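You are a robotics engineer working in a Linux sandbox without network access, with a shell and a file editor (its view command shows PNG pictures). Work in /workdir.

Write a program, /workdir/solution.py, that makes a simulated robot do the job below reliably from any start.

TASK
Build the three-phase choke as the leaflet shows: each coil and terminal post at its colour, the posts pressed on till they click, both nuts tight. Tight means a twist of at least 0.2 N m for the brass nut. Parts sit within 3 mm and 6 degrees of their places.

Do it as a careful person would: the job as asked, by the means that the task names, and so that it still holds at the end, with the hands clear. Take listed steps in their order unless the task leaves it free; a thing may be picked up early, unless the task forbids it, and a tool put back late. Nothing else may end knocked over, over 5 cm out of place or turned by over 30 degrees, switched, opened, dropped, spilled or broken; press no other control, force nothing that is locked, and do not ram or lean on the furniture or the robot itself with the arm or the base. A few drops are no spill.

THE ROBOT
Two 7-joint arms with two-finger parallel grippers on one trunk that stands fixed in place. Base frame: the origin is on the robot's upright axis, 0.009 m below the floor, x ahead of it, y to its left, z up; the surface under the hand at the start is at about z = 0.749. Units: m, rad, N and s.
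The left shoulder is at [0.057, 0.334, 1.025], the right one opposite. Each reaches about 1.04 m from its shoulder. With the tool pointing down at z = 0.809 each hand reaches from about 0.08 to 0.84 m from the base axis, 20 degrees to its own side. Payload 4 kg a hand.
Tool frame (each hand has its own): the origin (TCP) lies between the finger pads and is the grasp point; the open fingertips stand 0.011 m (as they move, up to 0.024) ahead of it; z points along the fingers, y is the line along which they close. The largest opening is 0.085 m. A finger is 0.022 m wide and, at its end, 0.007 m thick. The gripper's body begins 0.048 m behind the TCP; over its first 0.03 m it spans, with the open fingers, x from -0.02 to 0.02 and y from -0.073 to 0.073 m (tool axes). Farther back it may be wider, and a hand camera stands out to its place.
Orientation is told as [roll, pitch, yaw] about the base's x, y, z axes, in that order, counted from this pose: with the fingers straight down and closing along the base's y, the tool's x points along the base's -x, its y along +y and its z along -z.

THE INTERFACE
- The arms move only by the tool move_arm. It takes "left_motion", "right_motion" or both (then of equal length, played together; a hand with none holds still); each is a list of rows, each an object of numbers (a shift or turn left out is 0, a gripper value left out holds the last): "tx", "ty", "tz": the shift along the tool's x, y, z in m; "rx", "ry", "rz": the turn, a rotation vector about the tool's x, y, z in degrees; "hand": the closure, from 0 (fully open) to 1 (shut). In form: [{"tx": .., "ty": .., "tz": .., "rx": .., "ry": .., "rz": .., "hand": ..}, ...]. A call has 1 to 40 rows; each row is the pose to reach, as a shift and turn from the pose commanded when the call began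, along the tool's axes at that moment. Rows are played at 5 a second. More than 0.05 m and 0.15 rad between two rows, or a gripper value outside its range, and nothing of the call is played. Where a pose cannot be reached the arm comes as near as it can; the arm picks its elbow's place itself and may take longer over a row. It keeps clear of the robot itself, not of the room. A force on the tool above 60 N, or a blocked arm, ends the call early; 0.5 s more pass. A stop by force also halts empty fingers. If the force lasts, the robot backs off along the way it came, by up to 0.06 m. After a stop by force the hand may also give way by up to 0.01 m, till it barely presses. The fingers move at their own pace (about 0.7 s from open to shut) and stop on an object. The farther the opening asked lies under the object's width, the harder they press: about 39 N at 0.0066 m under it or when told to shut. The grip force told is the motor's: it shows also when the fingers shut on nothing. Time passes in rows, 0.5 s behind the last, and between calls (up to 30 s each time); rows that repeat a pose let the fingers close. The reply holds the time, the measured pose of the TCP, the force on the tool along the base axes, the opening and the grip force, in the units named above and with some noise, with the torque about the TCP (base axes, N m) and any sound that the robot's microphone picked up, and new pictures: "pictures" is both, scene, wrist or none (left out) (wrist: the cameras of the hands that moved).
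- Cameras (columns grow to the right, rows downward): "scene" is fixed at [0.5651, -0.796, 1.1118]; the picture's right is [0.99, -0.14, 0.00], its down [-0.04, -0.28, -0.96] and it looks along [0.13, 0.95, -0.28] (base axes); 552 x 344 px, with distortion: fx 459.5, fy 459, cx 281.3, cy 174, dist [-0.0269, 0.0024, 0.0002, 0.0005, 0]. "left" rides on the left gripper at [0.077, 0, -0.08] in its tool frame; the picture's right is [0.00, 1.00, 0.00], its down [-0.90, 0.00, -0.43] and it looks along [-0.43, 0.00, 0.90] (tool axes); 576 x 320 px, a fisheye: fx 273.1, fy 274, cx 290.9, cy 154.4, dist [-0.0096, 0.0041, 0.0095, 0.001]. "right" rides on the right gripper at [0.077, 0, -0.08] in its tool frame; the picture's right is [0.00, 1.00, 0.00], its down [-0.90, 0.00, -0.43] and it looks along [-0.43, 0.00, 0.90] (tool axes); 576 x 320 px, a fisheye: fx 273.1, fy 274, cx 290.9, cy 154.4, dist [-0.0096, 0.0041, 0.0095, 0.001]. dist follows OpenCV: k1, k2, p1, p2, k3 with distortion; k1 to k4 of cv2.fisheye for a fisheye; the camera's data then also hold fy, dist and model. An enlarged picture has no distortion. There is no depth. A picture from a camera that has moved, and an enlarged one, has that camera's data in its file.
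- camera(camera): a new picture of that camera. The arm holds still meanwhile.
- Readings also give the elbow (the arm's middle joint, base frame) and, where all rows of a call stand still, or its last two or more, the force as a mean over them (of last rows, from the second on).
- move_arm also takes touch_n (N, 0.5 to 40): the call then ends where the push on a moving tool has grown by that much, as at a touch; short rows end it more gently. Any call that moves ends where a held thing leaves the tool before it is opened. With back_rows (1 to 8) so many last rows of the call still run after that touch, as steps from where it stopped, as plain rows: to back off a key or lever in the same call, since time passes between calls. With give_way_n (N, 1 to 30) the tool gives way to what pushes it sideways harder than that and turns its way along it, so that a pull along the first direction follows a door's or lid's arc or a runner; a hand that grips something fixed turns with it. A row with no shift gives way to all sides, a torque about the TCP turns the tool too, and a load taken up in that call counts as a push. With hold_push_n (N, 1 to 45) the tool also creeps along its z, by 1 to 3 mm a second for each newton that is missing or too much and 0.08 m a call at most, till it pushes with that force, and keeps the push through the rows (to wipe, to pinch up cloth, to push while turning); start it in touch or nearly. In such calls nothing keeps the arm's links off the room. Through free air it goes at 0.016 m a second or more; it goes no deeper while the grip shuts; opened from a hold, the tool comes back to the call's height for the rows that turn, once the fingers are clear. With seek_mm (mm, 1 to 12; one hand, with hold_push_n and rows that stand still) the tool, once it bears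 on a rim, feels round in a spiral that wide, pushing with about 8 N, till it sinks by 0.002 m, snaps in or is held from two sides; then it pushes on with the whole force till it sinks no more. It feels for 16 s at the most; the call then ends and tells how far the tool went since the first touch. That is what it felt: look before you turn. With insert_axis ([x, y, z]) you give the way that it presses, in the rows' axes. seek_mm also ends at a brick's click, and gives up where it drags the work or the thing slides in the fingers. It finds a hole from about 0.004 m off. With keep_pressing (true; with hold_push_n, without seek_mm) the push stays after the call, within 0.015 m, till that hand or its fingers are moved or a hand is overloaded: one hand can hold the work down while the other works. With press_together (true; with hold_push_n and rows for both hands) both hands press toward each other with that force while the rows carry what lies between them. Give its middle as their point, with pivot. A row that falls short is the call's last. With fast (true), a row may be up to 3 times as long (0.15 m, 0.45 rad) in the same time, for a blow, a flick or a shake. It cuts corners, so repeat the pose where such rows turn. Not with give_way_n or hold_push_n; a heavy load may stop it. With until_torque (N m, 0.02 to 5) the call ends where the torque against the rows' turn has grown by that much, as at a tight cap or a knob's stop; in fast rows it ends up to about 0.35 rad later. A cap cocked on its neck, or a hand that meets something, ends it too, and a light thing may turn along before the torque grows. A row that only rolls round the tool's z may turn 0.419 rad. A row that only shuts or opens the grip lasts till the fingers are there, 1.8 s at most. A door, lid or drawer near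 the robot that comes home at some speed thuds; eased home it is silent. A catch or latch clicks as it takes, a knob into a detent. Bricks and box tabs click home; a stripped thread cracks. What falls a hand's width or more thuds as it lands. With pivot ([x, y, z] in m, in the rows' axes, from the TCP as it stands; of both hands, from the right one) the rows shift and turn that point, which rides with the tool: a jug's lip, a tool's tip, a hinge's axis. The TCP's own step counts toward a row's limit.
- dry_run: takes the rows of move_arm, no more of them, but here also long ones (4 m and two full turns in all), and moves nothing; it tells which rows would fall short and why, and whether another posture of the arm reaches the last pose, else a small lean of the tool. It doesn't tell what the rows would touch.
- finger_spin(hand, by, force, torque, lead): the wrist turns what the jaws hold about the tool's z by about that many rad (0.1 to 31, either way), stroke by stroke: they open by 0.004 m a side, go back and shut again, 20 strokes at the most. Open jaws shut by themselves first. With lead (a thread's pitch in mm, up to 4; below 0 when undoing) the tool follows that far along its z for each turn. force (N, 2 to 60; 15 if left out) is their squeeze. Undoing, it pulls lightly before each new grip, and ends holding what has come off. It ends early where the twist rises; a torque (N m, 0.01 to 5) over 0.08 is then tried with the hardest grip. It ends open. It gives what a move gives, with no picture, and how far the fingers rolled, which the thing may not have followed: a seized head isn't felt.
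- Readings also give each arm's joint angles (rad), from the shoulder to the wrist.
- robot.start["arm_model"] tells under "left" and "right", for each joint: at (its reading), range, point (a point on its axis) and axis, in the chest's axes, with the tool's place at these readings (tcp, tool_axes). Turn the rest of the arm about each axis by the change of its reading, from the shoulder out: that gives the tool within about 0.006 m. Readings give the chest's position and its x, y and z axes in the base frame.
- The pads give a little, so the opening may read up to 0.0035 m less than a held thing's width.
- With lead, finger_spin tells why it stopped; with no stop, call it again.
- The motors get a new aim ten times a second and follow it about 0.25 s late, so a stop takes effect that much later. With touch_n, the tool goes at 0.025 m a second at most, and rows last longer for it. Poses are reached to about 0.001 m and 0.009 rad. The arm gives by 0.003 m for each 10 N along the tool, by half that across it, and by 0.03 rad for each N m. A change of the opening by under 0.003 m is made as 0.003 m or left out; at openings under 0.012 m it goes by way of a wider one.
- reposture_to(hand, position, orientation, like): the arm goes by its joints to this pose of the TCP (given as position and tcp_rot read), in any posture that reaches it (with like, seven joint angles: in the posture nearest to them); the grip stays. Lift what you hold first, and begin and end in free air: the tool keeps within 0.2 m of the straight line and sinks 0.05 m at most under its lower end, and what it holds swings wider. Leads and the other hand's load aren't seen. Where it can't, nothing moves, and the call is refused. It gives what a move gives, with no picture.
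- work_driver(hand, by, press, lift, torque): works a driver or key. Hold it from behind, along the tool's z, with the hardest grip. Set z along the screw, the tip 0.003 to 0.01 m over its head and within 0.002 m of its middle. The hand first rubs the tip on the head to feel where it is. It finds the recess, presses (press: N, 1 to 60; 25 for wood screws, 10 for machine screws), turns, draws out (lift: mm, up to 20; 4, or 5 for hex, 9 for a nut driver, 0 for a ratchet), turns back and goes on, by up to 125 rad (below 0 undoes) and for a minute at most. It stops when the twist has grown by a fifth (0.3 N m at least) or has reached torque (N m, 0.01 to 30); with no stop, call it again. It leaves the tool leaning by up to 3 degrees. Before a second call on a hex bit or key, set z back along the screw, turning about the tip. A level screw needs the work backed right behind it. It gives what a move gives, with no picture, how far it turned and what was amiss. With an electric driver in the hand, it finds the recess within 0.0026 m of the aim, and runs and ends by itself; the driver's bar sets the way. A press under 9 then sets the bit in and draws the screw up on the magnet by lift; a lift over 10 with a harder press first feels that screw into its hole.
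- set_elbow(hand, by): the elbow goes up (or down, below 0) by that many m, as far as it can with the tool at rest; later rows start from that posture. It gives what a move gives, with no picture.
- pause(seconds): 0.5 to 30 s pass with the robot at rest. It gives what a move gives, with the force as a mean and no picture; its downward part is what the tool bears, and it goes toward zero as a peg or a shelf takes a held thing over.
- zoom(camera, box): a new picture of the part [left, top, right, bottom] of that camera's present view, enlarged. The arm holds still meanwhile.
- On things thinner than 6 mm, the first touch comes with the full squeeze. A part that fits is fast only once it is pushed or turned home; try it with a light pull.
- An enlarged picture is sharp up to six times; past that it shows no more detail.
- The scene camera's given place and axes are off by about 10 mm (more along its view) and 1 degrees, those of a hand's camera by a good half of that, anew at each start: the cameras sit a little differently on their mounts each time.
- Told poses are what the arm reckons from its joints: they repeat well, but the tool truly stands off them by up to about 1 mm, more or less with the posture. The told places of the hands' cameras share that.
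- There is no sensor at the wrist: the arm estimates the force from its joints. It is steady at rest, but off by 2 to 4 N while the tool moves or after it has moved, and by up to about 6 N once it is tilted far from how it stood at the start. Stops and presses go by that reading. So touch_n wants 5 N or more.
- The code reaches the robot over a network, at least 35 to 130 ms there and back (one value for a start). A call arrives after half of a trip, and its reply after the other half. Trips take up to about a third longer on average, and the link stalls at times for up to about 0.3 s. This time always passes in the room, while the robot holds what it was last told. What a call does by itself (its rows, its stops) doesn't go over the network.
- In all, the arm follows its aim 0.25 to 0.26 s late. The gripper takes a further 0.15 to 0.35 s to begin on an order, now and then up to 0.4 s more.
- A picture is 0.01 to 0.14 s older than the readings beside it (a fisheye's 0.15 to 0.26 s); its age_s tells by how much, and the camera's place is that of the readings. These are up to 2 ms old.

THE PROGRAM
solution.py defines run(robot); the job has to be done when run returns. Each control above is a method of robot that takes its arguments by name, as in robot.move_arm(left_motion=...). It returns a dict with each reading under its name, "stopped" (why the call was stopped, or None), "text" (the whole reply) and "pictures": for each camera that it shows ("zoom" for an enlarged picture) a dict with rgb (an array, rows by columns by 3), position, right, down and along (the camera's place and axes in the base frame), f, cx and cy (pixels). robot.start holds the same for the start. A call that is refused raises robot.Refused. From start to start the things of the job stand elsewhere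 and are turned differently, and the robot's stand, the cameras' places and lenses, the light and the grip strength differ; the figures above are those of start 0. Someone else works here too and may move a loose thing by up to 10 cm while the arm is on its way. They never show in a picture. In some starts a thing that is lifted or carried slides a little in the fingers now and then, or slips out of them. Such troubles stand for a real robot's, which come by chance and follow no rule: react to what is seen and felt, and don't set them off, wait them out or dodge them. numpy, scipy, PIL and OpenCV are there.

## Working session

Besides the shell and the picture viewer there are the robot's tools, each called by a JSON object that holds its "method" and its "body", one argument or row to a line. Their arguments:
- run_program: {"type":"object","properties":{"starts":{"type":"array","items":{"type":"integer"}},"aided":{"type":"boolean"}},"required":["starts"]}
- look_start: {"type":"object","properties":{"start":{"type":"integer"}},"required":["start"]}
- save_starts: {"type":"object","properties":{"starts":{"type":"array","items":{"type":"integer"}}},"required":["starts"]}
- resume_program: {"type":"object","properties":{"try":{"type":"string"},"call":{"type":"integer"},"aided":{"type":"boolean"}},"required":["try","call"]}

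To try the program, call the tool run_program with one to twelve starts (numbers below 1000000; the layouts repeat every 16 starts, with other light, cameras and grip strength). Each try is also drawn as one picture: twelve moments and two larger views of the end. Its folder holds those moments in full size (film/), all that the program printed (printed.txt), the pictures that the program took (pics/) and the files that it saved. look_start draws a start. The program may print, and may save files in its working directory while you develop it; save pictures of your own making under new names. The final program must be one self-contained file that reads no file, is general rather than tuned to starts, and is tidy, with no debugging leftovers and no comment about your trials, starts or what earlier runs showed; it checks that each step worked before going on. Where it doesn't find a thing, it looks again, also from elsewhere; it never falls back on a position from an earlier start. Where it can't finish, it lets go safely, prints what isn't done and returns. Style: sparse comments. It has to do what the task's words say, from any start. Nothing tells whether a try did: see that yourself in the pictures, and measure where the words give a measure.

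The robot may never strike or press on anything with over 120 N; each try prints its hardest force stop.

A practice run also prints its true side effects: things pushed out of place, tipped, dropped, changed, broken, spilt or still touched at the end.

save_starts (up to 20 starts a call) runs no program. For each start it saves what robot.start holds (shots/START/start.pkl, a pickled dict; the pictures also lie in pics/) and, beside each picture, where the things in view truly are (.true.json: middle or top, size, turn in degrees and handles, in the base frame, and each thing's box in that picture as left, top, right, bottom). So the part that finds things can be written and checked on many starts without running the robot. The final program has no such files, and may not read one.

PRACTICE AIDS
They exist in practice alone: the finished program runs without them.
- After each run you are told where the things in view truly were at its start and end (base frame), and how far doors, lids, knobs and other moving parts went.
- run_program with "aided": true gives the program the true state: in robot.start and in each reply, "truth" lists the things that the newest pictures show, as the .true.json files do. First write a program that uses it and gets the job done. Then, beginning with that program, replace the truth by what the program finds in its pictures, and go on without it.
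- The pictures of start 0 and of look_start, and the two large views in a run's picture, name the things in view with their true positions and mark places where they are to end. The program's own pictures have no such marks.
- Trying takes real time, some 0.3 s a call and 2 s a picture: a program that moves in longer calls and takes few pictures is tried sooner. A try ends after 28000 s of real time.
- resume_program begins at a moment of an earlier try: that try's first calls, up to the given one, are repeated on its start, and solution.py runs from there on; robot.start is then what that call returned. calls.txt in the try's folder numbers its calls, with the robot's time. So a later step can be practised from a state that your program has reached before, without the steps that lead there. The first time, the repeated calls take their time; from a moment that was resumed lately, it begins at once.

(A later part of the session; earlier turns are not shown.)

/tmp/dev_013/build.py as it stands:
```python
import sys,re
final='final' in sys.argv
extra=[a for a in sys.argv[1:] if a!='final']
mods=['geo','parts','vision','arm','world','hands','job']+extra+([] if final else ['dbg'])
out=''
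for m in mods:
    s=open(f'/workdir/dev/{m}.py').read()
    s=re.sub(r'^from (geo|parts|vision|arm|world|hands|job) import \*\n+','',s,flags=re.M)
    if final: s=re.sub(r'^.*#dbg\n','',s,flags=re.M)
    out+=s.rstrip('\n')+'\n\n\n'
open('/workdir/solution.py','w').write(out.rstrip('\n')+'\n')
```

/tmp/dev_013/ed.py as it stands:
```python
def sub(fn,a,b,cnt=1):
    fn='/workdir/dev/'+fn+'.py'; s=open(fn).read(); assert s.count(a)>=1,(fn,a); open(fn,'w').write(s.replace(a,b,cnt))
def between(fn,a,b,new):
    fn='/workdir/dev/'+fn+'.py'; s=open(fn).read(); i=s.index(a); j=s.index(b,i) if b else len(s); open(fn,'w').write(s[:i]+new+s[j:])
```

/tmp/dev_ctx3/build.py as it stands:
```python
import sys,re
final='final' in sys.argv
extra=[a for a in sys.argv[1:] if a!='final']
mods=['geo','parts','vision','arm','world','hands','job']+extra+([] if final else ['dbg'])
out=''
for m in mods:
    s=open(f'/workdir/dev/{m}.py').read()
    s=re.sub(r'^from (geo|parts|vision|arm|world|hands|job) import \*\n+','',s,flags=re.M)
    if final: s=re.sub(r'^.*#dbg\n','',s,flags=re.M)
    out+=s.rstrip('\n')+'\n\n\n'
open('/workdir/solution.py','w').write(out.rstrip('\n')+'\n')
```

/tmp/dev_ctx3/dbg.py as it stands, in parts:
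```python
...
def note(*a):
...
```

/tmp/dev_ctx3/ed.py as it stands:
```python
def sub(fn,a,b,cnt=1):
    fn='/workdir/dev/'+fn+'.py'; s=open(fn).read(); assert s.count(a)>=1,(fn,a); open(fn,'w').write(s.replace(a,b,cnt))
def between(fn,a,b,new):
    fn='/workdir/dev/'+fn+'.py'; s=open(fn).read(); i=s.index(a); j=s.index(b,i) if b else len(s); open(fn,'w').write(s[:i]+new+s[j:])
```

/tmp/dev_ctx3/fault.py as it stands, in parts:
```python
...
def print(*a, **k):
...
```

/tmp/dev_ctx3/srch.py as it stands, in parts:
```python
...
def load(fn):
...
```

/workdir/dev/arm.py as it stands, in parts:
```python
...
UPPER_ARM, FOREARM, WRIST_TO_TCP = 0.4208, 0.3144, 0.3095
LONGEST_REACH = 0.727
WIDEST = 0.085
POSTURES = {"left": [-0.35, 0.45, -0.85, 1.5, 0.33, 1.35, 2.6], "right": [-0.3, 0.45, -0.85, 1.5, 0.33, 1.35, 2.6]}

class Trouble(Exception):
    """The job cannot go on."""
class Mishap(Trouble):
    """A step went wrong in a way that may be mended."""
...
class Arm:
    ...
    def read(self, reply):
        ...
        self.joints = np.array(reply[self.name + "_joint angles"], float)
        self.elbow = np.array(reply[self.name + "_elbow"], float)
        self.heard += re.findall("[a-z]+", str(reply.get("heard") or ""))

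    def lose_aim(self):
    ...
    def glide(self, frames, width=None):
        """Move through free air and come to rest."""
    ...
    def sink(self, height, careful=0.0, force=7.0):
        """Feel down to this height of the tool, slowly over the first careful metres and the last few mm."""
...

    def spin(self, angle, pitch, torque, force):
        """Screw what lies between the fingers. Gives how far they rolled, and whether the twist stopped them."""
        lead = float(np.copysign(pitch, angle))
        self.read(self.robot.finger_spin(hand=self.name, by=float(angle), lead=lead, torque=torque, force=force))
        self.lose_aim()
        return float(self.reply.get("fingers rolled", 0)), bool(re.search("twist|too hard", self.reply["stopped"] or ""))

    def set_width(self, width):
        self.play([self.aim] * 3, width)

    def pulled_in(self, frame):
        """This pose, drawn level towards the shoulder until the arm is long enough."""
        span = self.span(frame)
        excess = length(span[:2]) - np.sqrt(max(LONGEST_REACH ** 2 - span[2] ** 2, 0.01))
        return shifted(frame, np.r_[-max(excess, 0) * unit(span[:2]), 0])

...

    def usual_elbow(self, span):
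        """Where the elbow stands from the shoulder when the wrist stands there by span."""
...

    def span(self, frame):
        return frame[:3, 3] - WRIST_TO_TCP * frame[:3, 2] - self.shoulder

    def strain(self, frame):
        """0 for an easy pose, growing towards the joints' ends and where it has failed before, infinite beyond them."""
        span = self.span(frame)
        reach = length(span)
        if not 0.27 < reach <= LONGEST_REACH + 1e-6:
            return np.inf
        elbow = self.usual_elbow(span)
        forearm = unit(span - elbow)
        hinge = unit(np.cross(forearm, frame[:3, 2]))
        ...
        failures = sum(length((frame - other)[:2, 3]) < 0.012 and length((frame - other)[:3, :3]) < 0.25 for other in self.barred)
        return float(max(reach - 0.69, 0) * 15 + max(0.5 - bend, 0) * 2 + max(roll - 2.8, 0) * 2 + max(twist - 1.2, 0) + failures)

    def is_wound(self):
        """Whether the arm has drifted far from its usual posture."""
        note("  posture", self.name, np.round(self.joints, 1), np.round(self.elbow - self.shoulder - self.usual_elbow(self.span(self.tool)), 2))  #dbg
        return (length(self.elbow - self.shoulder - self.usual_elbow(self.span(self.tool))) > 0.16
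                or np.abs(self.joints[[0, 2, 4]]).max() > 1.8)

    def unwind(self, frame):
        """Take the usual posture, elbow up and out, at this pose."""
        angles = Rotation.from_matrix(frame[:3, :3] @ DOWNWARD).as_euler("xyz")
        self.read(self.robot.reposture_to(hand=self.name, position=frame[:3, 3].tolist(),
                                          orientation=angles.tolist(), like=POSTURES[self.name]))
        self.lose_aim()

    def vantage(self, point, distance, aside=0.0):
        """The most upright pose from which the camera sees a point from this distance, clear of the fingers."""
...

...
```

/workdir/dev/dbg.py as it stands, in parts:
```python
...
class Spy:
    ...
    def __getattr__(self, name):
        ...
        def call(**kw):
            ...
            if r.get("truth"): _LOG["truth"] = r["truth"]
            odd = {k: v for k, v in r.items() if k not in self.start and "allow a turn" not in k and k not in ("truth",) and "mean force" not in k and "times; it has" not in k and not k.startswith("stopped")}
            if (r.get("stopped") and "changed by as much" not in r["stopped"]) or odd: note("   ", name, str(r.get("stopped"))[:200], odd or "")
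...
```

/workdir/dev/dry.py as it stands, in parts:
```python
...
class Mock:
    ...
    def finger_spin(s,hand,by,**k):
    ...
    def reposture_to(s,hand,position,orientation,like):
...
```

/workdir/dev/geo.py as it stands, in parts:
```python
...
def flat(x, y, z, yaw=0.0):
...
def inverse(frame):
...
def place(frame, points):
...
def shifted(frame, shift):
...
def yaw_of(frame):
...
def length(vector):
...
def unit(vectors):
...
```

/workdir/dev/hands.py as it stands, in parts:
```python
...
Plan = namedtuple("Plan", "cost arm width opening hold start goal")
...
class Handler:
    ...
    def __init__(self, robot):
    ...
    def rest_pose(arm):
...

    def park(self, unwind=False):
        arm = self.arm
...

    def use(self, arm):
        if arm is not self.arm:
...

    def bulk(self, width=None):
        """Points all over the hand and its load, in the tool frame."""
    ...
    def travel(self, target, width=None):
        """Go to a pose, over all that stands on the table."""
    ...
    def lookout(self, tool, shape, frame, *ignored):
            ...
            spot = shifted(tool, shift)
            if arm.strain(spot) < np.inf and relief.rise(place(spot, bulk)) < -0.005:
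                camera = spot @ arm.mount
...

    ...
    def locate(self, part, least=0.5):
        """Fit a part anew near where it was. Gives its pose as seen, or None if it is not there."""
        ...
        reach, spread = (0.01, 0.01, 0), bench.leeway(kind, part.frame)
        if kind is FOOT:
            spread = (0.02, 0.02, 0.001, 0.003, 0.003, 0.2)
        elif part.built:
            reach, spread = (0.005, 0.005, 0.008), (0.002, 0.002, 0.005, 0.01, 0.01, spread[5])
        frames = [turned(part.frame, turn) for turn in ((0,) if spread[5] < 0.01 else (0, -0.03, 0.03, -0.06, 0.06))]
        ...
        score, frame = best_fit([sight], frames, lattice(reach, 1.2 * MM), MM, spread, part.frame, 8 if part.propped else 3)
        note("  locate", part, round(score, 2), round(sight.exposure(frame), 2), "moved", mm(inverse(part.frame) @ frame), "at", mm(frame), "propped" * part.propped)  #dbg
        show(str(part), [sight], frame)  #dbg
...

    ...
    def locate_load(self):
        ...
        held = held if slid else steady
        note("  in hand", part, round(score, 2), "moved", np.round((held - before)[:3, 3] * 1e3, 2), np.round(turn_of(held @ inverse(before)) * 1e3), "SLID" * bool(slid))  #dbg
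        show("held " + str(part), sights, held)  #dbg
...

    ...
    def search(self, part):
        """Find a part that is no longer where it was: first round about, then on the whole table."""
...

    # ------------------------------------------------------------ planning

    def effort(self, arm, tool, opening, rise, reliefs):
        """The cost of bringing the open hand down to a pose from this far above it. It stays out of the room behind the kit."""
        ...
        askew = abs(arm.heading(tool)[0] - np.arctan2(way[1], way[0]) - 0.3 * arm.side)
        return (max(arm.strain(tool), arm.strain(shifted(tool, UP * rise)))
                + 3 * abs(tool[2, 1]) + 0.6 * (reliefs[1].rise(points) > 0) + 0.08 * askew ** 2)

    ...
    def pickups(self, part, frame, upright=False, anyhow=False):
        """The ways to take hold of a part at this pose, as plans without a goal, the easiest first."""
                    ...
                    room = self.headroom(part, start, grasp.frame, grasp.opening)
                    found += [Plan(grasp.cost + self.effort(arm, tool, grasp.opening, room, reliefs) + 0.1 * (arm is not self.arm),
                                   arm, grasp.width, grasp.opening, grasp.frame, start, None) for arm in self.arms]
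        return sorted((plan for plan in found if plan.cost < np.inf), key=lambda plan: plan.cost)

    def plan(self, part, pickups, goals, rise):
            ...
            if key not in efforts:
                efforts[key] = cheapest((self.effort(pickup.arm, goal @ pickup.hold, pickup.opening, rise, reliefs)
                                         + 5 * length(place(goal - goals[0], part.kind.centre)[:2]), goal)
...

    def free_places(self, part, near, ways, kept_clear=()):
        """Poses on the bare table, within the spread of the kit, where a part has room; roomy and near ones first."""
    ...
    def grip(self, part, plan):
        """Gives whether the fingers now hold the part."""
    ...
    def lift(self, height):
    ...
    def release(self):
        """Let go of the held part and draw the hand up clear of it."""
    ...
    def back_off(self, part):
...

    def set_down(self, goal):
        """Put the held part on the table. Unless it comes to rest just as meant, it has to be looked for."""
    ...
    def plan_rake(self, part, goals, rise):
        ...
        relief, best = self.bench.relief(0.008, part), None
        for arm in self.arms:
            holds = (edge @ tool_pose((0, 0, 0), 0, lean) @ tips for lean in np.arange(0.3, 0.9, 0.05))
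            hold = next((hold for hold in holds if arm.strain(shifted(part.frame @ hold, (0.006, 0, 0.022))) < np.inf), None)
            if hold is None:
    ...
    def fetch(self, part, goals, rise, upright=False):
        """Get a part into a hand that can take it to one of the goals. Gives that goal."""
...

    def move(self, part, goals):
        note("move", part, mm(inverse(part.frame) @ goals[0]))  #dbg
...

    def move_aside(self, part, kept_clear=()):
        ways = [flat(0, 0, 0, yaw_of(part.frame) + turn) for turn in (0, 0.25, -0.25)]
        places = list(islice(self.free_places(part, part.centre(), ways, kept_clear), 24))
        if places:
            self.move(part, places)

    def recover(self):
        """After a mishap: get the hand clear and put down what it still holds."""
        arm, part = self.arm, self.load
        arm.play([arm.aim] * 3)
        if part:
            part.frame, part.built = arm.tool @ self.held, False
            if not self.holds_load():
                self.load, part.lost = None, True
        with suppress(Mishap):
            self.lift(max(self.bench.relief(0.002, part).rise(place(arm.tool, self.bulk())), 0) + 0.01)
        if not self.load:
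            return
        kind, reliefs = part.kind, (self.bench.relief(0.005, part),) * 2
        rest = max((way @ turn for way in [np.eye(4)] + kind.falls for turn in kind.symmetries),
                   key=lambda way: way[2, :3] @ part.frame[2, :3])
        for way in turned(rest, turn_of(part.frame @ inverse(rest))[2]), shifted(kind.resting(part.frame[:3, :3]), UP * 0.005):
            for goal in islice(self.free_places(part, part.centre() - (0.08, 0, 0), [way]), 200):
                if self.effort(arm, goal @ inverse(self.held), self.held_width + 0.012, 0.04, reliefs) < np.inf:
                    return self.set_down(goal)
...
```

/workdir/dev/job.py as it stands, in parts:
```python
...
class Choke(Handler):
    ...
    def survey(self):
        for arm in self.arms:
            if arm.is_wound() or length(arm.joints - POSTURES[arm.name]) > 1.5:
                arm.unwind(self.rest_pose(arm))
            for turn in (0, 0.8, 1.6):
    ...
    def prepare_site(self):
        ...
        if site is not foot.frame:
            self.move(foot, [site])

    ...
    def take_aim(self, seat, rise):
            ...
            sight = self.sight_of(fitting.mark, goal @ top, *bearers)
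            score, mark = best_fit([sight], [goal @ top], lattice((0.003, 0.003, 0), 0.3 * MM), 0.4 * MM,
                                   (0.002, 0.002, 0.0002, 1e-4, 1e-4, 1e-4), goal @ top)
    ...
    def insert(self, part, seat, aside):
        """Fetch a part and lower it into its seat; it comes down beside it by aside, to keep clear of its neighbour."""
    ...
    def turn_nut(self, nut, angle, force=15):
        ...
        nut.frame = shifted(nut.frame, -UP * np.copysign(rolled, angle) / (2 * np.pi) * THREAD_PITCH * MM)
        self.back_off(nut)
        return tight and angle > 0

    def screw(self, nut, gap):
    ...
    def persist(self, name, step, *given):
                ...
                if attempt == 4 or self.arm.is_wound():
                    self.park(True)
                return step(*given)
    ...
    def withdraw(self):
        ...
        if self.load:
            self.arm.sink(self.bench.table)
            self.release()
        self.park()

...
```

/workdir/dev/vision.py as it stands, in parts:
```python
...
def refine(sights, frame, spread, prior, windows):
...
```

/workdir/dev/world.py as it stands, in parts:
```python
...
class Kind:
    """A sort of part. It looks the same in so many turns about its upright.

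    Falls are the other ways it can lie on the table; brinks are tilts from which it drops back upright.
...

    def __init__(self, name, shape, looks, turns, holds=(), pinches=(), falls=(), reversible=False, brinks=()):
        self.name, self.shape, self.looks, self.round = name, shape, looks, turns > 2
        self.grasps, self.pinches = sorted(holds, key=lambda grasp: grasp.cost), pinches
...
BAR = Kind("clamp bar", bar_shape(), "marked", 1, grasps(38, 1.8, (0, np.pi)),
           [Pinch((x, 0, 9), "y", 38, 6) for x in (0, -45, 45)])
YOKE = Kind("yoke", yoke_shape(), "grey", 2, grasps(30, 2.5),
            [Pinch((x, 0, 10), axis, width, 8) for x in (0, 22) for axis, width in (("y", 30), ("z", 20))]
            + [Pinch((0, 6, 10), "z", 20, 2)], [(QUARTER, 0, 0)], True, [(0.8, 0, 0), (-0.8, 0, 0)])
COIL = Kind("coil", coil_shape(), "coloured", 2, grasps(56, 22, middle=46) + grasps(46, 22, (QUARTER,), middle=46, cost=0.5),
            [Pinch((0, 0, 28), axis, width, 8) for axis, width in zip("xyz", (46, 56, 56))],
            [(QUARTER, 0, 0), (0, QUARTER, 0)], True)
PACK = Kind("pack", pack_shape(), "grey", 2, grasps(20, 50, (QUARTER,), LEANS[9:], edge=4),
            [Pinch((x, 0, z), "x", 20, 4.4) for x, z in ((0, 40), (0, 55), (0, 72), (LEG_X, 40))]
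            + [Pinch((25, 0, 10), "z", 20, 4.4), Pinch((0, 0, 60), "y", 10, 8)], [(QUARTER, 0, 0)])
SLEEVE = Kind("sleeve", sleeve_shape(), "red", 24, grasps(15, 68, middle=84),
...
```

```bash
cd /workdir && sed -n '/^class Sight/,/^def scan/p' dev/vision.py; ls runs/016_start0/f031[89]*; python3 mont.py 2 1 runs/016_start0/f031[89]*
```

```text
class Sight:
    """One shape in one view. Its poses are given in the parent frame; others are (shape, base pose) that may hide it."""

    def __init__(self, view, shape, parent=None, others=(), behind_hand=True):
        self.view, self.shape = view, shape
        self.to_camera = inverse(view.camera) @ (np.eye(4) if parent is None else parent)
        others = list(others) + ([(view.hand, view.tool)] if behind_hand else [])
        self.others = [(other, inverse(frame) @ view.camera) for other, frame in others]

    def visible(self, frame, points, clip=True):
        in_camera = self.to_camera @ frame
        eye, seen = inverse(in_camera)[:3, 3], place(in_camera, points)
        index = np.nonzero(~self.shape.hides(eye, points))[0]
        if not clip:
            return index
        grazing = self.shape.hides(eye, points[index] + 0.01 * unit(eye - points[index]), 0.5 * MM)
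        index = index[self.view.shows(self.view.project(seen[index])) & ~grazing]
        for other, from_camera in self.others:
            if len(index):
                nearer = seen[index] - 0.002 * unit(seen[index])
                index = index[~other.hides(from_camera[:3, 3], place(from_camera, nearer), 0.7 * MM)]
        return index

    def outline(self, frame, most, clip=True):
        """Visible edge samples: their places in the camera frame, normals in the picture and weights."""
        in_camera = self.to_camera @ frame
        points = self.shape.edge_points(inverse(in_camera)[:3, 3])
        index = self.visible(frame, points, clip)
        if len(index) > most:
            index = index[np.linspace(0, len(index) - 1, most).astype(int)]
        seen = place(in_camera, points[index])
        along = self.shape.tangents[index] @ in_camera[:3, :3].T
        across = unit(along[:, :2] * seen[:, 2:] - seen[:, :2] * along[:, 2:])[:, ::-1] * (-1, 1)
        return seen, across, self.shape.trust[index] * np.linalg.norm(np.cross(along, unit(seen)), axis=1)

    def exposure(self, frame):
        """The share of the shape's near side that this view shows."""
        eye = inverse(self.to_camera @ frame)[:3, 3]
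        points = self.shape.edge_points(eye)
        return len(self.visible(frame, points)) / max(1, (~self.shape.hides(eye, points)).sum())

    def agreement(self, frame, shifts, slack, most=70, clip=True):
        """How well picture edges follow the outline, for each shift of the frame; 1 is all along."""
        seen, across, weight = self.outline(frame, most, clip)
        if len(seen) < 12:
            return np.zeros(len(shifts))
        view = self.view
        maps = view.edge_map(slack * view.f / max(seen[:, 2].mean(), 0.05))
        direction = np.round(np.arctan2(across[:, 1], across[:, 0]) * DIRECTIONS / np.pi).astype(int) % DIRECTIONS
        seen, shifts = seen.astype(np.float32), (shifts @ self.to_camera[:3, :3].T).astype(np.float32)
        scale = np.float32(view.f) / np.maximum(seen[:, 2] + shifts[:, 2:], np.float32(0.01))
        u, v = (np.clip((seen[:, k] + shifts[:, k, None]) * scale + np.float32(view.centre[k] + 0.5),
                        0, int(view.size[k]) - 1).astype(np.int32) for k in (0, 1))
        return maps.take((direction * view.size[1] + v) * view.size[0] + u) @ weight / (100 * weight.sum())

    def edges_near(self, frame, window):
        """The picture edge next to each outline sample, to a fraction of a pixel."""
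        seen, across, weight = self.outline(frame, 450)
        if not len(seen):
            return seen, across, across, weight
        view = self.view
        pixels = view.project(seen)
        reach = max(2.0, window * view.f / seen[:, 2].mean())
        steps = np.arange(-np.ceil(reach) - 1, np.ceil(reach) + 1.1, 0.5)
        lines = pixels[:, None] + across[:, None] * steps[:, None]
        profile = 0
        for aside in (-2, 0, 2):
            grid = (lines + aside * (across[:, ::-1] * (-1, 1))[:, None]).astype(np.float32)
            profile += cv2.remap(view.image, grid, None, cv2.INTER_LINEAR, borderMode=cv2.BORDER_REPLICATE) / 3
        slope = np.linalg.norm(profile[:, 2:] - profile[:, :-2], axis=2)
        before, at, after = slope[:, :-2], slope[:, 1:-1], slope[:, 2:]
        peaks = (at >= before) & (at > after) & (at > 2.2 * min(view.noise, 1.1))
        merit = peaks * np.sqrt(at) * np.exp(-(steps[2:-2] / reach) ** 2)
        best = (np.arange(len(seen)), merit.argmax(1))
        bend = np.minimum(before[best] - 2 * at[best] + after[best], -1e-6)
        offset = steps[2:-2][best[1]] + 0.25 * (before[best] - after[best]) / bend
        found = merit[best] > 0
        weight = weight * np.minimum(at[best] / 6, 1)
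        return seen[found], (pixels + across * offset[:, None])[found], across[found], weight[found]

    def colour(self, frame, patch=0):
        """A patch's colour and its breadth in pixels, or None."""
        points = self.shape.patches[patch]
        index = self.visible(frame, points)
        if len(index) < 2:
            return None
        pixels = np.int32(np.round(self.view.project(place(self.to_camera @ frame, points[index]))))
        return np.median(self.view.image[pixels[:, 1], pixels[:, 0]], axis=0), min(cv2.minAreaRect(pixels)[1]) + 0.5


def refine(sights, frame, spread, prior, windows):
    """Fit a pose to the picture edges. Spread is how far (m, rad; parent axes) it may lie from the prior."""
    prior = frame if prior is None else prior
    stiffness = 1 / np.square(spread)
    for window in windows:
        matches = []
        for sight in sights:
            seen, pixels, across, weight = sight.edges_near(frame, window * MM)
            if len(seen) > 5:
                matches.append((sight, place(inverse(sight.to_camera @ frame), seen), pixels, across, weight))
        for _ in range(4):
            normal = np.diag(stiffness)
            pull = -stiffness * np.r_[frame[:3, 3] - prior[:3, 3], turn_of(frame @ inverse(prior))]
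            for sight, points, pixels, across, weight in matches:
                seen = place(sight.to_camera @ frame, points)
                scale = sight.view.f / seen[:, 2]
                error = ((sight.view.project(seen) - pixels) * across).sum(1)
                by_shift = np.c_[across, -(across * seen[:, :2]).sum(1) / seen[:, 2]] * scale[:, None]
                by_shift = by_shift @ sight.to_camera[:3, :3]
                slope = np.c_[by_shift, np.cross(points @ frame[:3, :3].T, by_shift)]
                tolerance = np.maximum(0.4 * window * MM * scale, 0.6)
                weight = weight / (1 + (error / tolerance) ** 2) * min(1, 120 / len(seen)) / 0.6 ** 2
                normal += slope.T @ (slope * weight[:, None])
                pull -= slope.T @ (weight * error)
            step = np.linalg.solve(normal, pull)
            frame = pose(frame[:3, 3] + step[:3], pose(turn=step[3:])[:3, :3] @ frame[:3, :3])
    return frame


def quality(sights, frame):
    shares = np.array([sight.exposure(frame) for sight in sights])
    scores = [sight.agreement(frame, np.zeros((1, 3)), 0.4 * MM, 400)[0] for sight in sights]
    return float(shares @ scores / max(shares.sum(), 0.12))


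def lattice(reach, step):
    """Shifts on a grid that spans this far each way along x, y and z."""
    axes = [np.arange(-round(r / step), round(r / step) + 1) * step for r in reach]
    return np.stack(np.meshgrid(*axes, indexing="ij"), -1).reshape(-1, 3)


def best_fit(sights, frames, shifts, slack, spread, prior=None, tries=4, windows=(2.5, 1.5, 0.8, 0.5)):
    """Search every frame at every shift, refine the likeliest, and give the best (quality, pose)."""
    leads = []
    for frame in frames:
        scores = sum(sight.agreement(frame, shifts, slack) for sight in sights)
        for _ in range(2 if len(frames) > 1 else tries):
            best = scores.argmax()
            leads.append((scores[best], shifted(frame, shifts[best])))
            scores = np.where(np.linalg.norm(shifts - shifts[best], axis=1) < 3 * slack, -1, scores)
    leads.sort(key=lambda lead: -lead[0])
    fits = [refine(sights, frame, spread, prior, windows) for _, frame in leads[:tries]]
    return max(((quality(sights, frame), frame) for frame in fits), key=lambda fit: fit[0])


def fit_mount(views):
    """The camera's true pose in the tool frame, from pictures of the finger pads. Gives (quality, mount)."""
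    sights = [Sight(view, pads_shape(view.width), view.tool, behind_hand=False) for view in views]
    spread = (0.01, 0.01, 0.01, 0.012, 0.012, 0.012)
    score, error = best_fit(sights, [np.eye(4)], lattice((0.018,) * 3, 0.0012), 0.0009, spread, np.eye(4), 6)
    error = refine(sights, error, spread, np.eye(4), (0.6, 0.4, 0.3))
    return score, inverse(error) @ inverse(views[0].tool) @ views[0].camera


def scan(view, shape, rests, middle, reach, slack, tile):
runs/016_start0/f0318_foot0.jpg
runs/016_start0/f0319_mark0.jpg
```

View /workdir/pics/m.png

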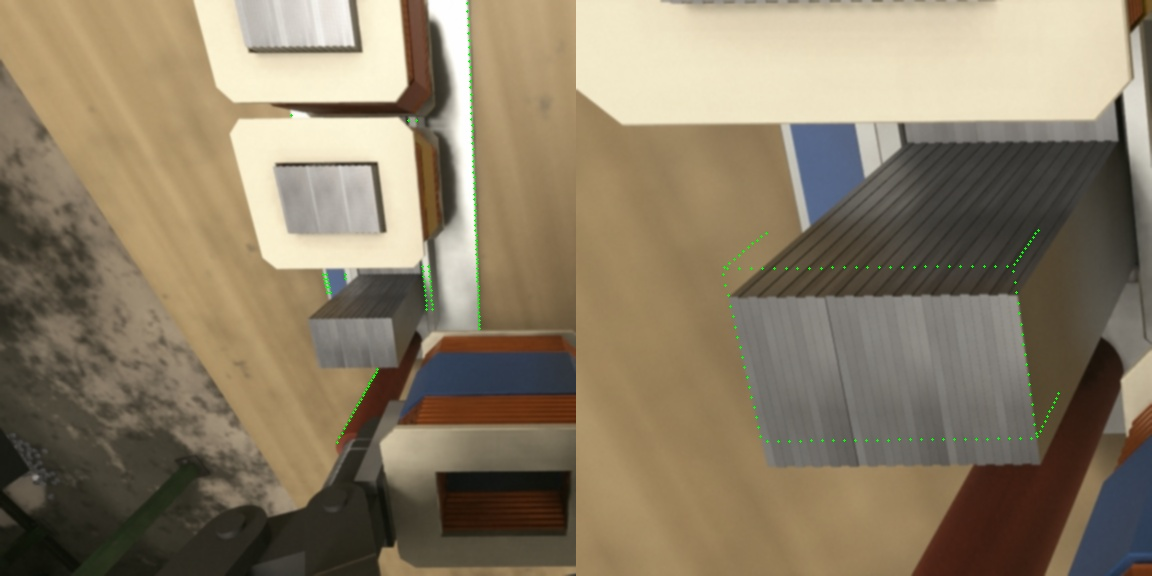

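```bash
cd /workdir && python3 - <<'E'
import re,glob,numpy as np
R=[]
for f in glob.glob('runs/016_*/log.txt'):
    for l in open(f):
        if 'posture' in l: R.append([float(x) for x in re.findall(r'-?\d+\.\d*',l.split('posture')[1])])
R=np.array(R); d=np.linalg.norm(R[:,7:],axis=1); np.set_printoptions(precision=2,suppress=True,linewidth=150)
rest=(np.abs(R[:,3]-1.9)<.06)&(R[:,0]<-1.2)
for nm,m in(('rest',rest),('work',~rest)):
    print(nm,m.sum()); print(np.percentile(np.c_[R[m,:7],d[m]],[0,2,10,50,90,98,100],axis=0))
print(R[~rest&((d>.12)|(R[:,1]<.2))])
E
```

```text
Traceback (most recent call last):
  File "<stdin>", line 6, in <module>
ValueError: setting an array element with a sequence. The requested array has an inhomogeneous shape after 1 dimensions. The detected shape was (285,) + inhomogeneous part.
```

```bash
cd /workdir && cat > /tmp/post.py <<'E'
import re,glob,sys,numpy as np
R=[]
for f in glob.glob(f'runs/{sys.argv[1]}_*/log.txt'):
    for l in open(f):
        if '  posture' in l: R.append([float(x) for x in re.findall(r'-?\d+\.\d*',l.split('posture')[1])])
R=np.array(R); d=np.linalg.norm(R[:,7:],axis=1); np.set_printoptions(precision=2,suppress=True,linewidth=150)
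rest=(np.abs(R[:,3]-1.9)<.06)&(R[:,0]<-1.2)
for nm,m in(('rest',rest),('work',~rest)):
    print(nm,m.sum()); print(np.percentile(np.c_[R[m,:7],d[m]],[0,2,10,50,90,98,100],axis=0))
print(R[~rest&((d>.12)|(R[:,1]<.2))])
E
python3 /tmp/post.py 016; grep -h reposture runs/016_*/log.txt | cut -c1-200 | head -3
```

```text
rest 77
[[-1.8   0.3  -2.1   1.9   0.3   1.3   2.3   0.  ]
 [-1.8   0.3  -2.05  1.9   0.3   1.3   2.35  0.  ]
 [-1.8   0.3  -2.    1.9   0.3   1.3   2.5   0.01]
 [-1.6   0.5  -1.8   1.9   0.5   1.4   2.7   0.11]
 [-1.5   0.7  -1.7   1.9   0.6   1.6   3.    0.2 ]
 [-1.4   0.8  -1.7   1.9   0.7   1.65  3.    0.24]
 [-1.3   0.9  -1.7   1.9   0.7   1.7   3.1   0.27]]
work 204
[[-0.7  -1.1  -1.3   0.4  -1.6   0.5  -3.1   0.  ]
 [-0.6   0.3  -1.29  0.4  -1.07  0.9  -3.09  0.  ]
 [-0.2   0.53 -1.1   0.7   0.3   1.1   0.7   0.02]
 [ 0.2   1.   -0.7   0.9   0.6   1.4   2.    0.05]
 [ 0.4   1.2  -0.5   1.5   1.    1.6   2.5   0.1 ]
 [ 0.8   1.3   1.6   1.6   1.2   1.79  2.8   0.16]
 [ 3.1   1.3   1.9   2.4   1.7   1.9   3.1   0.27]]
[[-0.3   1.2  -1.1   1.1   0.4   1.    1.2   0.03  0.1  -0.08]
 [ 0.8   1.3   1.7   0.8  -1.4   1.9  -3.1  -0.05  0.19 -0.13]
 [ 0.7   1.3   1.7   0.5  -1.6   1.9  -3.1  -0.03  0.11 -0.08]
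 [ 0.7   1.3   1.7   0.5  -1.6   1.9  -3.1  -0.03  0.11 -0.08]
 [ 0.7   1.2   1.6   0.5  -1.4   1.8  -3.1  -0.03  0.11 -0.07]
 [-0.4   0.9  -1.1   1.5   0.9   1.2   2.2   0.04 -0.1  -0.07]
 [ 0.6   0.7   1.    1.6  -0.6   1.2  -2.9   0.    0.23 -0.03]
 [ 1.    1.1   1.4   1.2  -1.1   1.6  -3.1  -0.07  0.24 -0.11]
 [ 0.4   0.5   0.7   1.4  -0.3   1.4  -2.8   0.01 -0.15  0.  ]
 [ 0.4   0.5   0.7   1.4  -0.3   1.4  -2.8   0.01 -0.15  0.  ]
 [ 1.1  -0.2   1.2   1.9   0.2   1.3   3.1   0.    0.   -0.  ]
 [ 3.1  -1.1   1.6   2.    1.6   1.5   1.2   0.16 -0.09 -0.17]
 [ 2.8  -0.9   1.9   2.4   1.7   1.1   1.    0.09 -0.1  -0.09]
 [-0.2   1.   -1.1   1.4   1.2   1.    2.4   0.05  0.09 -0.07]]
[528 1028s]     reposture_to None {'stops so far': 10}
[623 1538s]     reposture_to None {'stops so far': 10}
[652 1636s]     reposture_to None {'stops so far': 10}
```

```bash
cd /workdir && python3 - <<'E'
import sys; sys.path.insert(0,'dev')
from ed import *
between('arm',"    def is_wound(self):","    def vantage(",'''    def is_wound(self):
        """Whether the upper arm has tipped over backwards or the elbow has swung in."""
        note("  posture", self.name, np.round(self.joints, 1), np.zeros(3))  #dbg
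        return not (self.joints[1] > 0.1 and -2.4 < self.joints[2] < 0.3)

    def unwind(self):
        """Take the usual posture, elbow up and out, with the hand high in front of the shoulder."""
        note("unwind", self.name)  #dbg
        with suppress(self.robot.Refused):
            self.read(self.robot.reposture_to(hand=self.name, position=(self.shoulder + (0.43, 0, 0.03)).tolist(),
                                              orientation=[0, 0, 0], like=USUAL_POSTURE))
            self.lose_aim()

''')
sub('arm','POSTURES = {"left": [-0.35, 0.45, -0.85, 1.5, 0.33, 1.35, 2.6], "right": [-0.3, 0.45, -0.85, 1.5, 0.33, 1.35, 2.6]}','USUAL_POSTURE = [-0.5, 0.45, -0.9, 1.5, 0.35, 1.35, 2.6]')
sub('arm','LONGEST_REACH = 0.727','LONGEST_REACH, SHOULDER_TORQUE = 0.727, 35.0')
sub('arm','''        self.elbow = np.array(reply[self.name + "_elbow"], float)
''','')
between('arm',"    def usual_elbow(self","    def span(",'')
sub('arm','''    def strain(self, frame):
        """0 for an easy pose, growing towards the joints' ends and where it has failed before, infinite beyond them."""
        span = self.span(frame)
        reach = length(span)
        if not 0.27 < reach <= LONGEST_REACH + 1e-6:
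            return np.inf
        elbow = self.usual_elbow(span)
''','''    def strain(self, frame, weight=0.0):
        """0 for an easy pose, growing towards the joints' limits and where it has failed before, infinite beyond them."""
        span = self.span(frame)
        reach = length(span)
        torque = 29.5 * length(span[:2]) + (10.5 + weight) * length(frame[:2, 3] - self.shoulder[:2])
        if not 0.27 < reach <= LONGEST_REACH + 1e-6 or torque > SHOULDER_TORQUE:
            return np.inf
        line, outward = unit(span), unit(np.cross(UP, span))
        along = (UPPER_ARM ** 2 - FOREARM ** 2 + reach ** 2) / (2 * reach)
        bow = np.cos(0.35) * np.cross(line, outward) + np.sin(0.35) * self.side * outward
        elbow = along * line + np.sqrt(UPPER_ARM ** 2 - along ** 2) * bow
''')
sub('arm','''        return float(max(reach - 0.69, 0) * 15 + max(0.5 - bend, 0) * 2 + max(roll - 2.8, 0) * 2 + max(twist - 1.2, 0) + failures)''',
'''        excesses = reach - 0.69, torque - SHOULDER_TORQUE + 1.5, 0.5 - bend, roll - 2.8, twist - 1.2
        return float(np.maximum(excesses, 0) @ (15, 0.6, 2, 2, 1) + failures)''')
between('arm',"    def spin(self","    def set_width",'''    def spin(self, angle, pitch, torque, force):
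        """Screw what lies between the fingers. Gives how far they rolled, and whether the twist stopped them."""
        lead = float(np.copysign(pitch, angle))
        reply = self.robot.finger_spin(hand=self.name, by=float(angle), lead=lead, torque=torque, force=force)
        self.read(reply)
        self.lose_aim()
        return float(reply.get("fingers rolled", 0)), bool(re.search("twist|too hard", reply["stopped"] or ""))

    def untwist(self):
        """Roll the wrist back from the end of its range."""
        roll = self.side * (np.clip(self.joints[6], -2, 2) - self.joints[6])
        if roll:
            self.glide([self.aim @ flat(0, 0, 0, share * roll) for share in np.arange(1, 10) / 9])

''')
between('hands',"    def park(self","    def use(self",'''    def unwind(self):
        with suppress(Mishap):
            self.lift(max(self.bench.table + 0.3 - self.arm.tool[2, 3], 0))
        self.arm.unwind()

    def park(self):
        if self.arm.is_wound():
            self.unwind()
        self.travel(self.rest_pose(self.arm))

''')
sub('hands',"if arm.strain(spot) < np.inf and relief","if arm.strain(spot, self.load.kind.weight) < np.inf and relief")
sub('hands',"def effort(self, arm, tool, opening, rise, reliefs):","def effort(self, arm, tool, opening, rise, reliefs, weight=0.0):")
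sub('hands',"max(arm.strain(tool), arm.strain(shifted(tool, UP * rise)))","max(arm.strain(tool, weight), arm.strain(shifted(tool, UP * rise), weight))")
sub('hands','''                    found += [Plan(grasp.cost + self.effort(arm, tool, grasp.opening, room, reliefs) + 0.1 * (arm is not self.arm),
                                   arm, grasp.width, grasp.opening, grasp.frame, start, None) for arm in self.arms]''','''                    for arm in self.arms:
                        cost = self.effort(arm, tool, grasp.opening, room, reliefs, kind.weight) + 0.1 * (arm is not self.arm)
                        found.append(Plan(grasp.cost + cost, arm, grasp.width, grasp.opening, grasp.frame, start, None))''')
sub('hands',"self.effort(pickup.arm, goal @ pickup.hold, pickup.opening, rise, reliefs)","self.effort(pickup.arm, goal @ pickup.hold, pickup.opening, rise, reliefs, part.kind.weight)")
sub('hands',"self.held_width + 0.012, 0.04, reliefs) < np.inf","self.held_width + 0.012, 0.04, reliefs, kind.weight) < np.inf")
between('hands',"    def move(self, part","    def recover(",'''    def move_aside(self, part, kept_clear=()):
        ways = [flat(0, 0, 0, yaw_of(part.frame) + turn) for turn in (0, 0.25, -0.25)]
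        places = list(islice(self.free_places(part, part.centre(), ways, kept_clear), 24))
        if places:
            note("move", part, mm(inverse(part.frame) @ places[0]))  #dbg
            self.set_down(self.fetch(part, places, 0.035))
            self.find(part)

    def slide(self, part, goal):
        """Take a part a short way just above the table, for it may be too heavy to lift at arm's length."""
        note("move", part, mm(inverse(part.frame) @ goal))  #dbg
        plan = self.plan(part, self.pickups(part, part.frame), [goal], 0.035)
        if not plan:
            raise Trouble(f"the {part} is out of reach")
        if not self.grip(part, plan):
            raise Mishap(f"the fingers have missed the {part}")
        self.lift(0.006)
        self.arm.go(shifted(goal @ inverse(self.held), UP * 0.006), None, 0.003)
        self.let_down()
        self.find(part)

''')
sub('hands',"    def set_down(self, goal):",'''    def let_down(self):
        """Lower the held part onto whatever lies below and let go of it."""
        self.arm.sink(self.arm.tool[2, 3] + self.bench.table - place(self.arm.tool, self.bulk())[:, 2].min() - 0.004)
        self.release()

    def set_down(self, goal):''')
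sub('hands',"    # ------------------------------------------------------------ planning",'''    def find(self, part):
        if self.locate(part) is None:
            self.search(part)

    # ------------------------------------------------------------ planning''')
sub('hands','''        if part:
            part.frame, part.built = arm.tool @ self.held, False
''','''        if part and part.kind is FOOT:
            self.let_down()
            part.lost = True
        elif part:
            part.frame, part.built = arm.tool @ self.held, False
''')
sub('hands','''        if not self.load:
            return
        kind, reliefs''','''        if arm.is_wound():
            self.unwind()
        if not self.load:
            return
        kind, reliefs''')
sub('job','''            if arm.is_wound() or length(arm.joints - POSTURES[arm.name]) > 1.5:
                arm.unwind(self.rest_pose(arm))''','''            if arm.is_wound() or length(arm.joints - USUAL_POSTURE) > 1.5:
                arm.unwind()''')
sub('job',"self.move(foot, [site])","self.slide(foot, site)")
sub('job',"                    self.park(True)","                    self.unwind()")
sub('job','''            self.arm.sink(self.bench.table)
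            self.release()
''','''            self.let_down()
''')
sub('job','''        self.back_off(nut)
''','''        self.back_off(nut)
        self.arm.untwist()
''')
sub('job',"lattice((0.003, 0.003, 0), 0.3 * MM), 0.4 * MM","lattice((0.006, 0.006, 0), 0.3 * MM), 0.4 * MM")
sub('hands','''        note("  locate", part''','''        if kind is FOOT:
            unmoved = refine([sight], part.frame, (0.0005, 0.0005, *spread[2:]), None, (1.5, 0.8, 0.5))
            frame = unmoved if quality([sight], unmoved) > score - 0.08 else frame
        note("  locate", part''')
sub('hands','"SLID" * bool(slid))','"SLID" * bool(slid), self.arm.force)')
sub('world','''    """A sort of part. It looks the same in so many turns about its upright.
''','''    """A sort of part. It looks the same in so many turns about its upright; its weight (N) counts where it is carried.
''')
sub('world','''def __init__(self, name, shape, looks, turns, holds=(), pinches=(), falls=(), reversible=False, brinks=()):
        self.name, self.shape, self.looks, self.round = name, shape, looks, turns > 2''','''def __init__(self, name, shape, looks, turns, holds=(), pinches=(), falls=(), reversible=False, brinks=(), weight=0.0):
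        self.name, self.shape, self.looks, self.round, self.weight = name, shape, looks, turns > 2, weight''')
sub('world','for x in (0, -45, 45)])','for x in (0, -45, 45)], weight=3)')
sub('world','[(0.8, 0, 0), (-0.8, 0, 0)])','[(0.8, 0, 0), (-0.8, 0, 0)], weight=5.5)')
sub('world','(0, QUARTER, 0)], True)\nPACK','(0, QUARTER, 0)], True, weight=4)\nPACK')
sub('world','"y", 10, 8)], [(QUARTER, 0, 0)])','"y", 10, 8)], [(QUARTER, 0, 0)], weight=4.5)')
E
grep -n "bench.put(part, arm.tool @ self.held)" -B4 -A3 dev/hands.py | head -12; python3 dev/build.py; export OMP_NUM_THREADS=1 OPENBLAS_NUM_THREADS=1; ./dry.sh > /dev/null; cat /tmp/a.txt /tmp/b.txt | sed 's/sslee [LR][0-9.]* | //g; s/ | [ryb]post [LR][0-9.]*//g; s/[ryb]coil [LR][0-9.]* | //g' | cut -c1-330
```

```text
356-    def release(self):
357-        """Let go of the held part and draw the hand up clear of it."""
358-        arm, part = self.arm, self.load
359-        self.load = None
360:        self.bench.put(part, arm.tool @ self.held)
361-        arm.set_width(self.held_width + 0.01)
362-        if abs(arm.tool[2, 1]) > 0.5:
363-            arm.shift(-0.02 * arm.tool[:3, 2], 0.004)
0 20s rows 3176: move clamp bar [  5.2 -59.8   0. ] [0 0 0] | cbar L0.48 | move foot [ -7.2 -39.6   0. ] [   0    0 -300] | ppack L0.3 | ppack L0.8 | ppack L0.9 | rcoil RELAY R1.17 | ycoil RELAY R0.78 | bcoil RELAY R0.8 | shove yoke right 3.63 (h0.21 l0.70) [-191.  -41.] | yyoke R1.25 | cbar R1.19 | nnut L0.54 | nnut RELAY L0.08
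1 19s rows 2506: move clamp bar [ -6.2 -19.    0. ] [   0    0 -250] | cbar R0.53 | ppack L0.3 | ppack L0.81 | ppack L0.81 | shove yoke right 1.48 (h0.14 l0.30) [-59.  -8.] | yyoke R0.64 | cbar R0.8 | nnut L0.35 | nnut R0.48
2 16s rows 2212: ppack L0.01 | ppack L0.63 | ppack L0.81 | yyoke R0.48 | cbar R1.16 | nnut L0.11 | nnut R0.1
3 15s rows 2450: ppack L0.21 | ppack L0.71 | ppack L0.79 | yyoke R0.77 | cbar R0.5 | nnut L0.1 | nnut RELAY L0.76 | nnut R0.1
4 17s rows 2392: move clamp bar [-217.1  -87.6    0. ] [   0    0 -250] | cbar L0.42 | ppack L0.05 | ppack L0.76 | ppack L0.86 | yyoke R0.5 | cbar L0.57 | nnut L0.0 | nnut L0.22
5 18s rows 2549: move clamp bar [  6.3 -39.5   0. ] [   0    0 -250] | cbar L0.47 | ppack L0.43 | ppack L1.01 | ppack L1.14 | yyoke R0.45 | cbar L1.02 | nnut L0.01 | nnut RELAY L0.0 | nnut R0.1
6 17s rows 2123: ppack L0.03 | ppack L0.73 | ppack L0.81 | yyoke R0.72 | cbar L0.66 | nnut L0.0 | nnut L0.0
7 16s rows 2267: ppack L0.01 | ppack L0.61 | ppack L0.71 | yyoke R0.42 | cbar R0.56 | nnut L0.1 | nnut R0.95
8 14s rows 2440: ppack L0.15 | ppack L0.71 | ppack L0.76 | yyoke R0.83 | cbar R0.7 | nnut L0.1 | nnut RELAY L0.0 | nnut R0.1
9 15s rows 2516: ppack L0.18 | ppack L0.78 | ppack L0.88 | yyoke R0.59 | cbar L0.58 | nnut L0.0 | UNREACH None | nnut L0.22 | UNREACH None
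10 14s rows 2438: move clamp bar [-22.6 -17.    0. ] [   0    0 -250] | cbar L0.55 | ppack L0.0 | ppack L0.6 | ppack L0.7 | yyoke L1.82 | cbar L0.46 | nnut L0.0 | nnut L0.46
11 15s rows 2537: ppack L0.21 | ppack L0.78 | ppack L0.87 | yyoke R0.41 | cbar R0.43 | nnut L0.1 | nnut RELAY L0.56 | nnut R0.1
12 16s rows 2412: ppack L0.0 | ppack L0.6 | ppack L0.71 | yyoke R0.65 | cbar L0.6 | nnut L0.0 | UNREACH None | nnut RELAY L0.68 | nnut R0.1 | UNREACH None
13 32s rows 2539: move clamp bar [-92.8 -37.3   0. ] [   0    0 -250] | cbar L0.57 | move foot [0. 0. 0.] [   0    0 -400] | ppack L0.42 | ppack L1.06 | ppack L1.22 | bcoil RELAY R1.08 | shove yoke right 2.53 (h-0.00 l0.45) [-120.    0.] | yyoke R1.05 | cbar L0.62 | nnut L0.0 | nnut L0.4
14 17s rows 2206: ppack L0.3 | ppack L0.94 | ppack L1.02 | yyoke L2.72 | cbar L0.64 | nnut L0.0 | UNREACH None | nnut L0.07 | UNREACH None
15 15s rows 2381: ppack L0.2 | ppack L0.63 | ppack L0.7 | yyoke R0.59 | cbar R0.65 | nnut L0.1 | nnut R0.1
```

```bash
cd /workdir && python3 - <<'E'
import sys; sys.path.insert(0,'dev')
from ed import *
sub('hands','''        self.let_down()
        self.find(part)''','''        self.let_down()
        self.bench.put(part, goal)
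        self.find(part)''')
sub('hands','''            self.let_down()
            part.lost = True
''','''            before = part.frame
            self.let_down()
            self.bench.put(part, before)
            part.lost = True
''')
sub('dbg','''and not k.startswith("stopped")}''','''and not k.startswith("stop")}''')
E
sed -i "s/if 'posture' in l/if '  posture' in l/" odd.py; python3 dev/build.py; python3 dev/dry.py 0 | cut -c1-200
```

```text
0 19s rows 3172: move clamp bar [  5.2 -59.8   0. ] [0 0 0] | cbar L0.48 | move foot [ -7.2 -39.6   0. ] [   0    0 -300] | sslee L0.75 | sslee L0.86 | ppack L0.3 | ppack L0.8 | ppack L0.9 | rcoil REL
```

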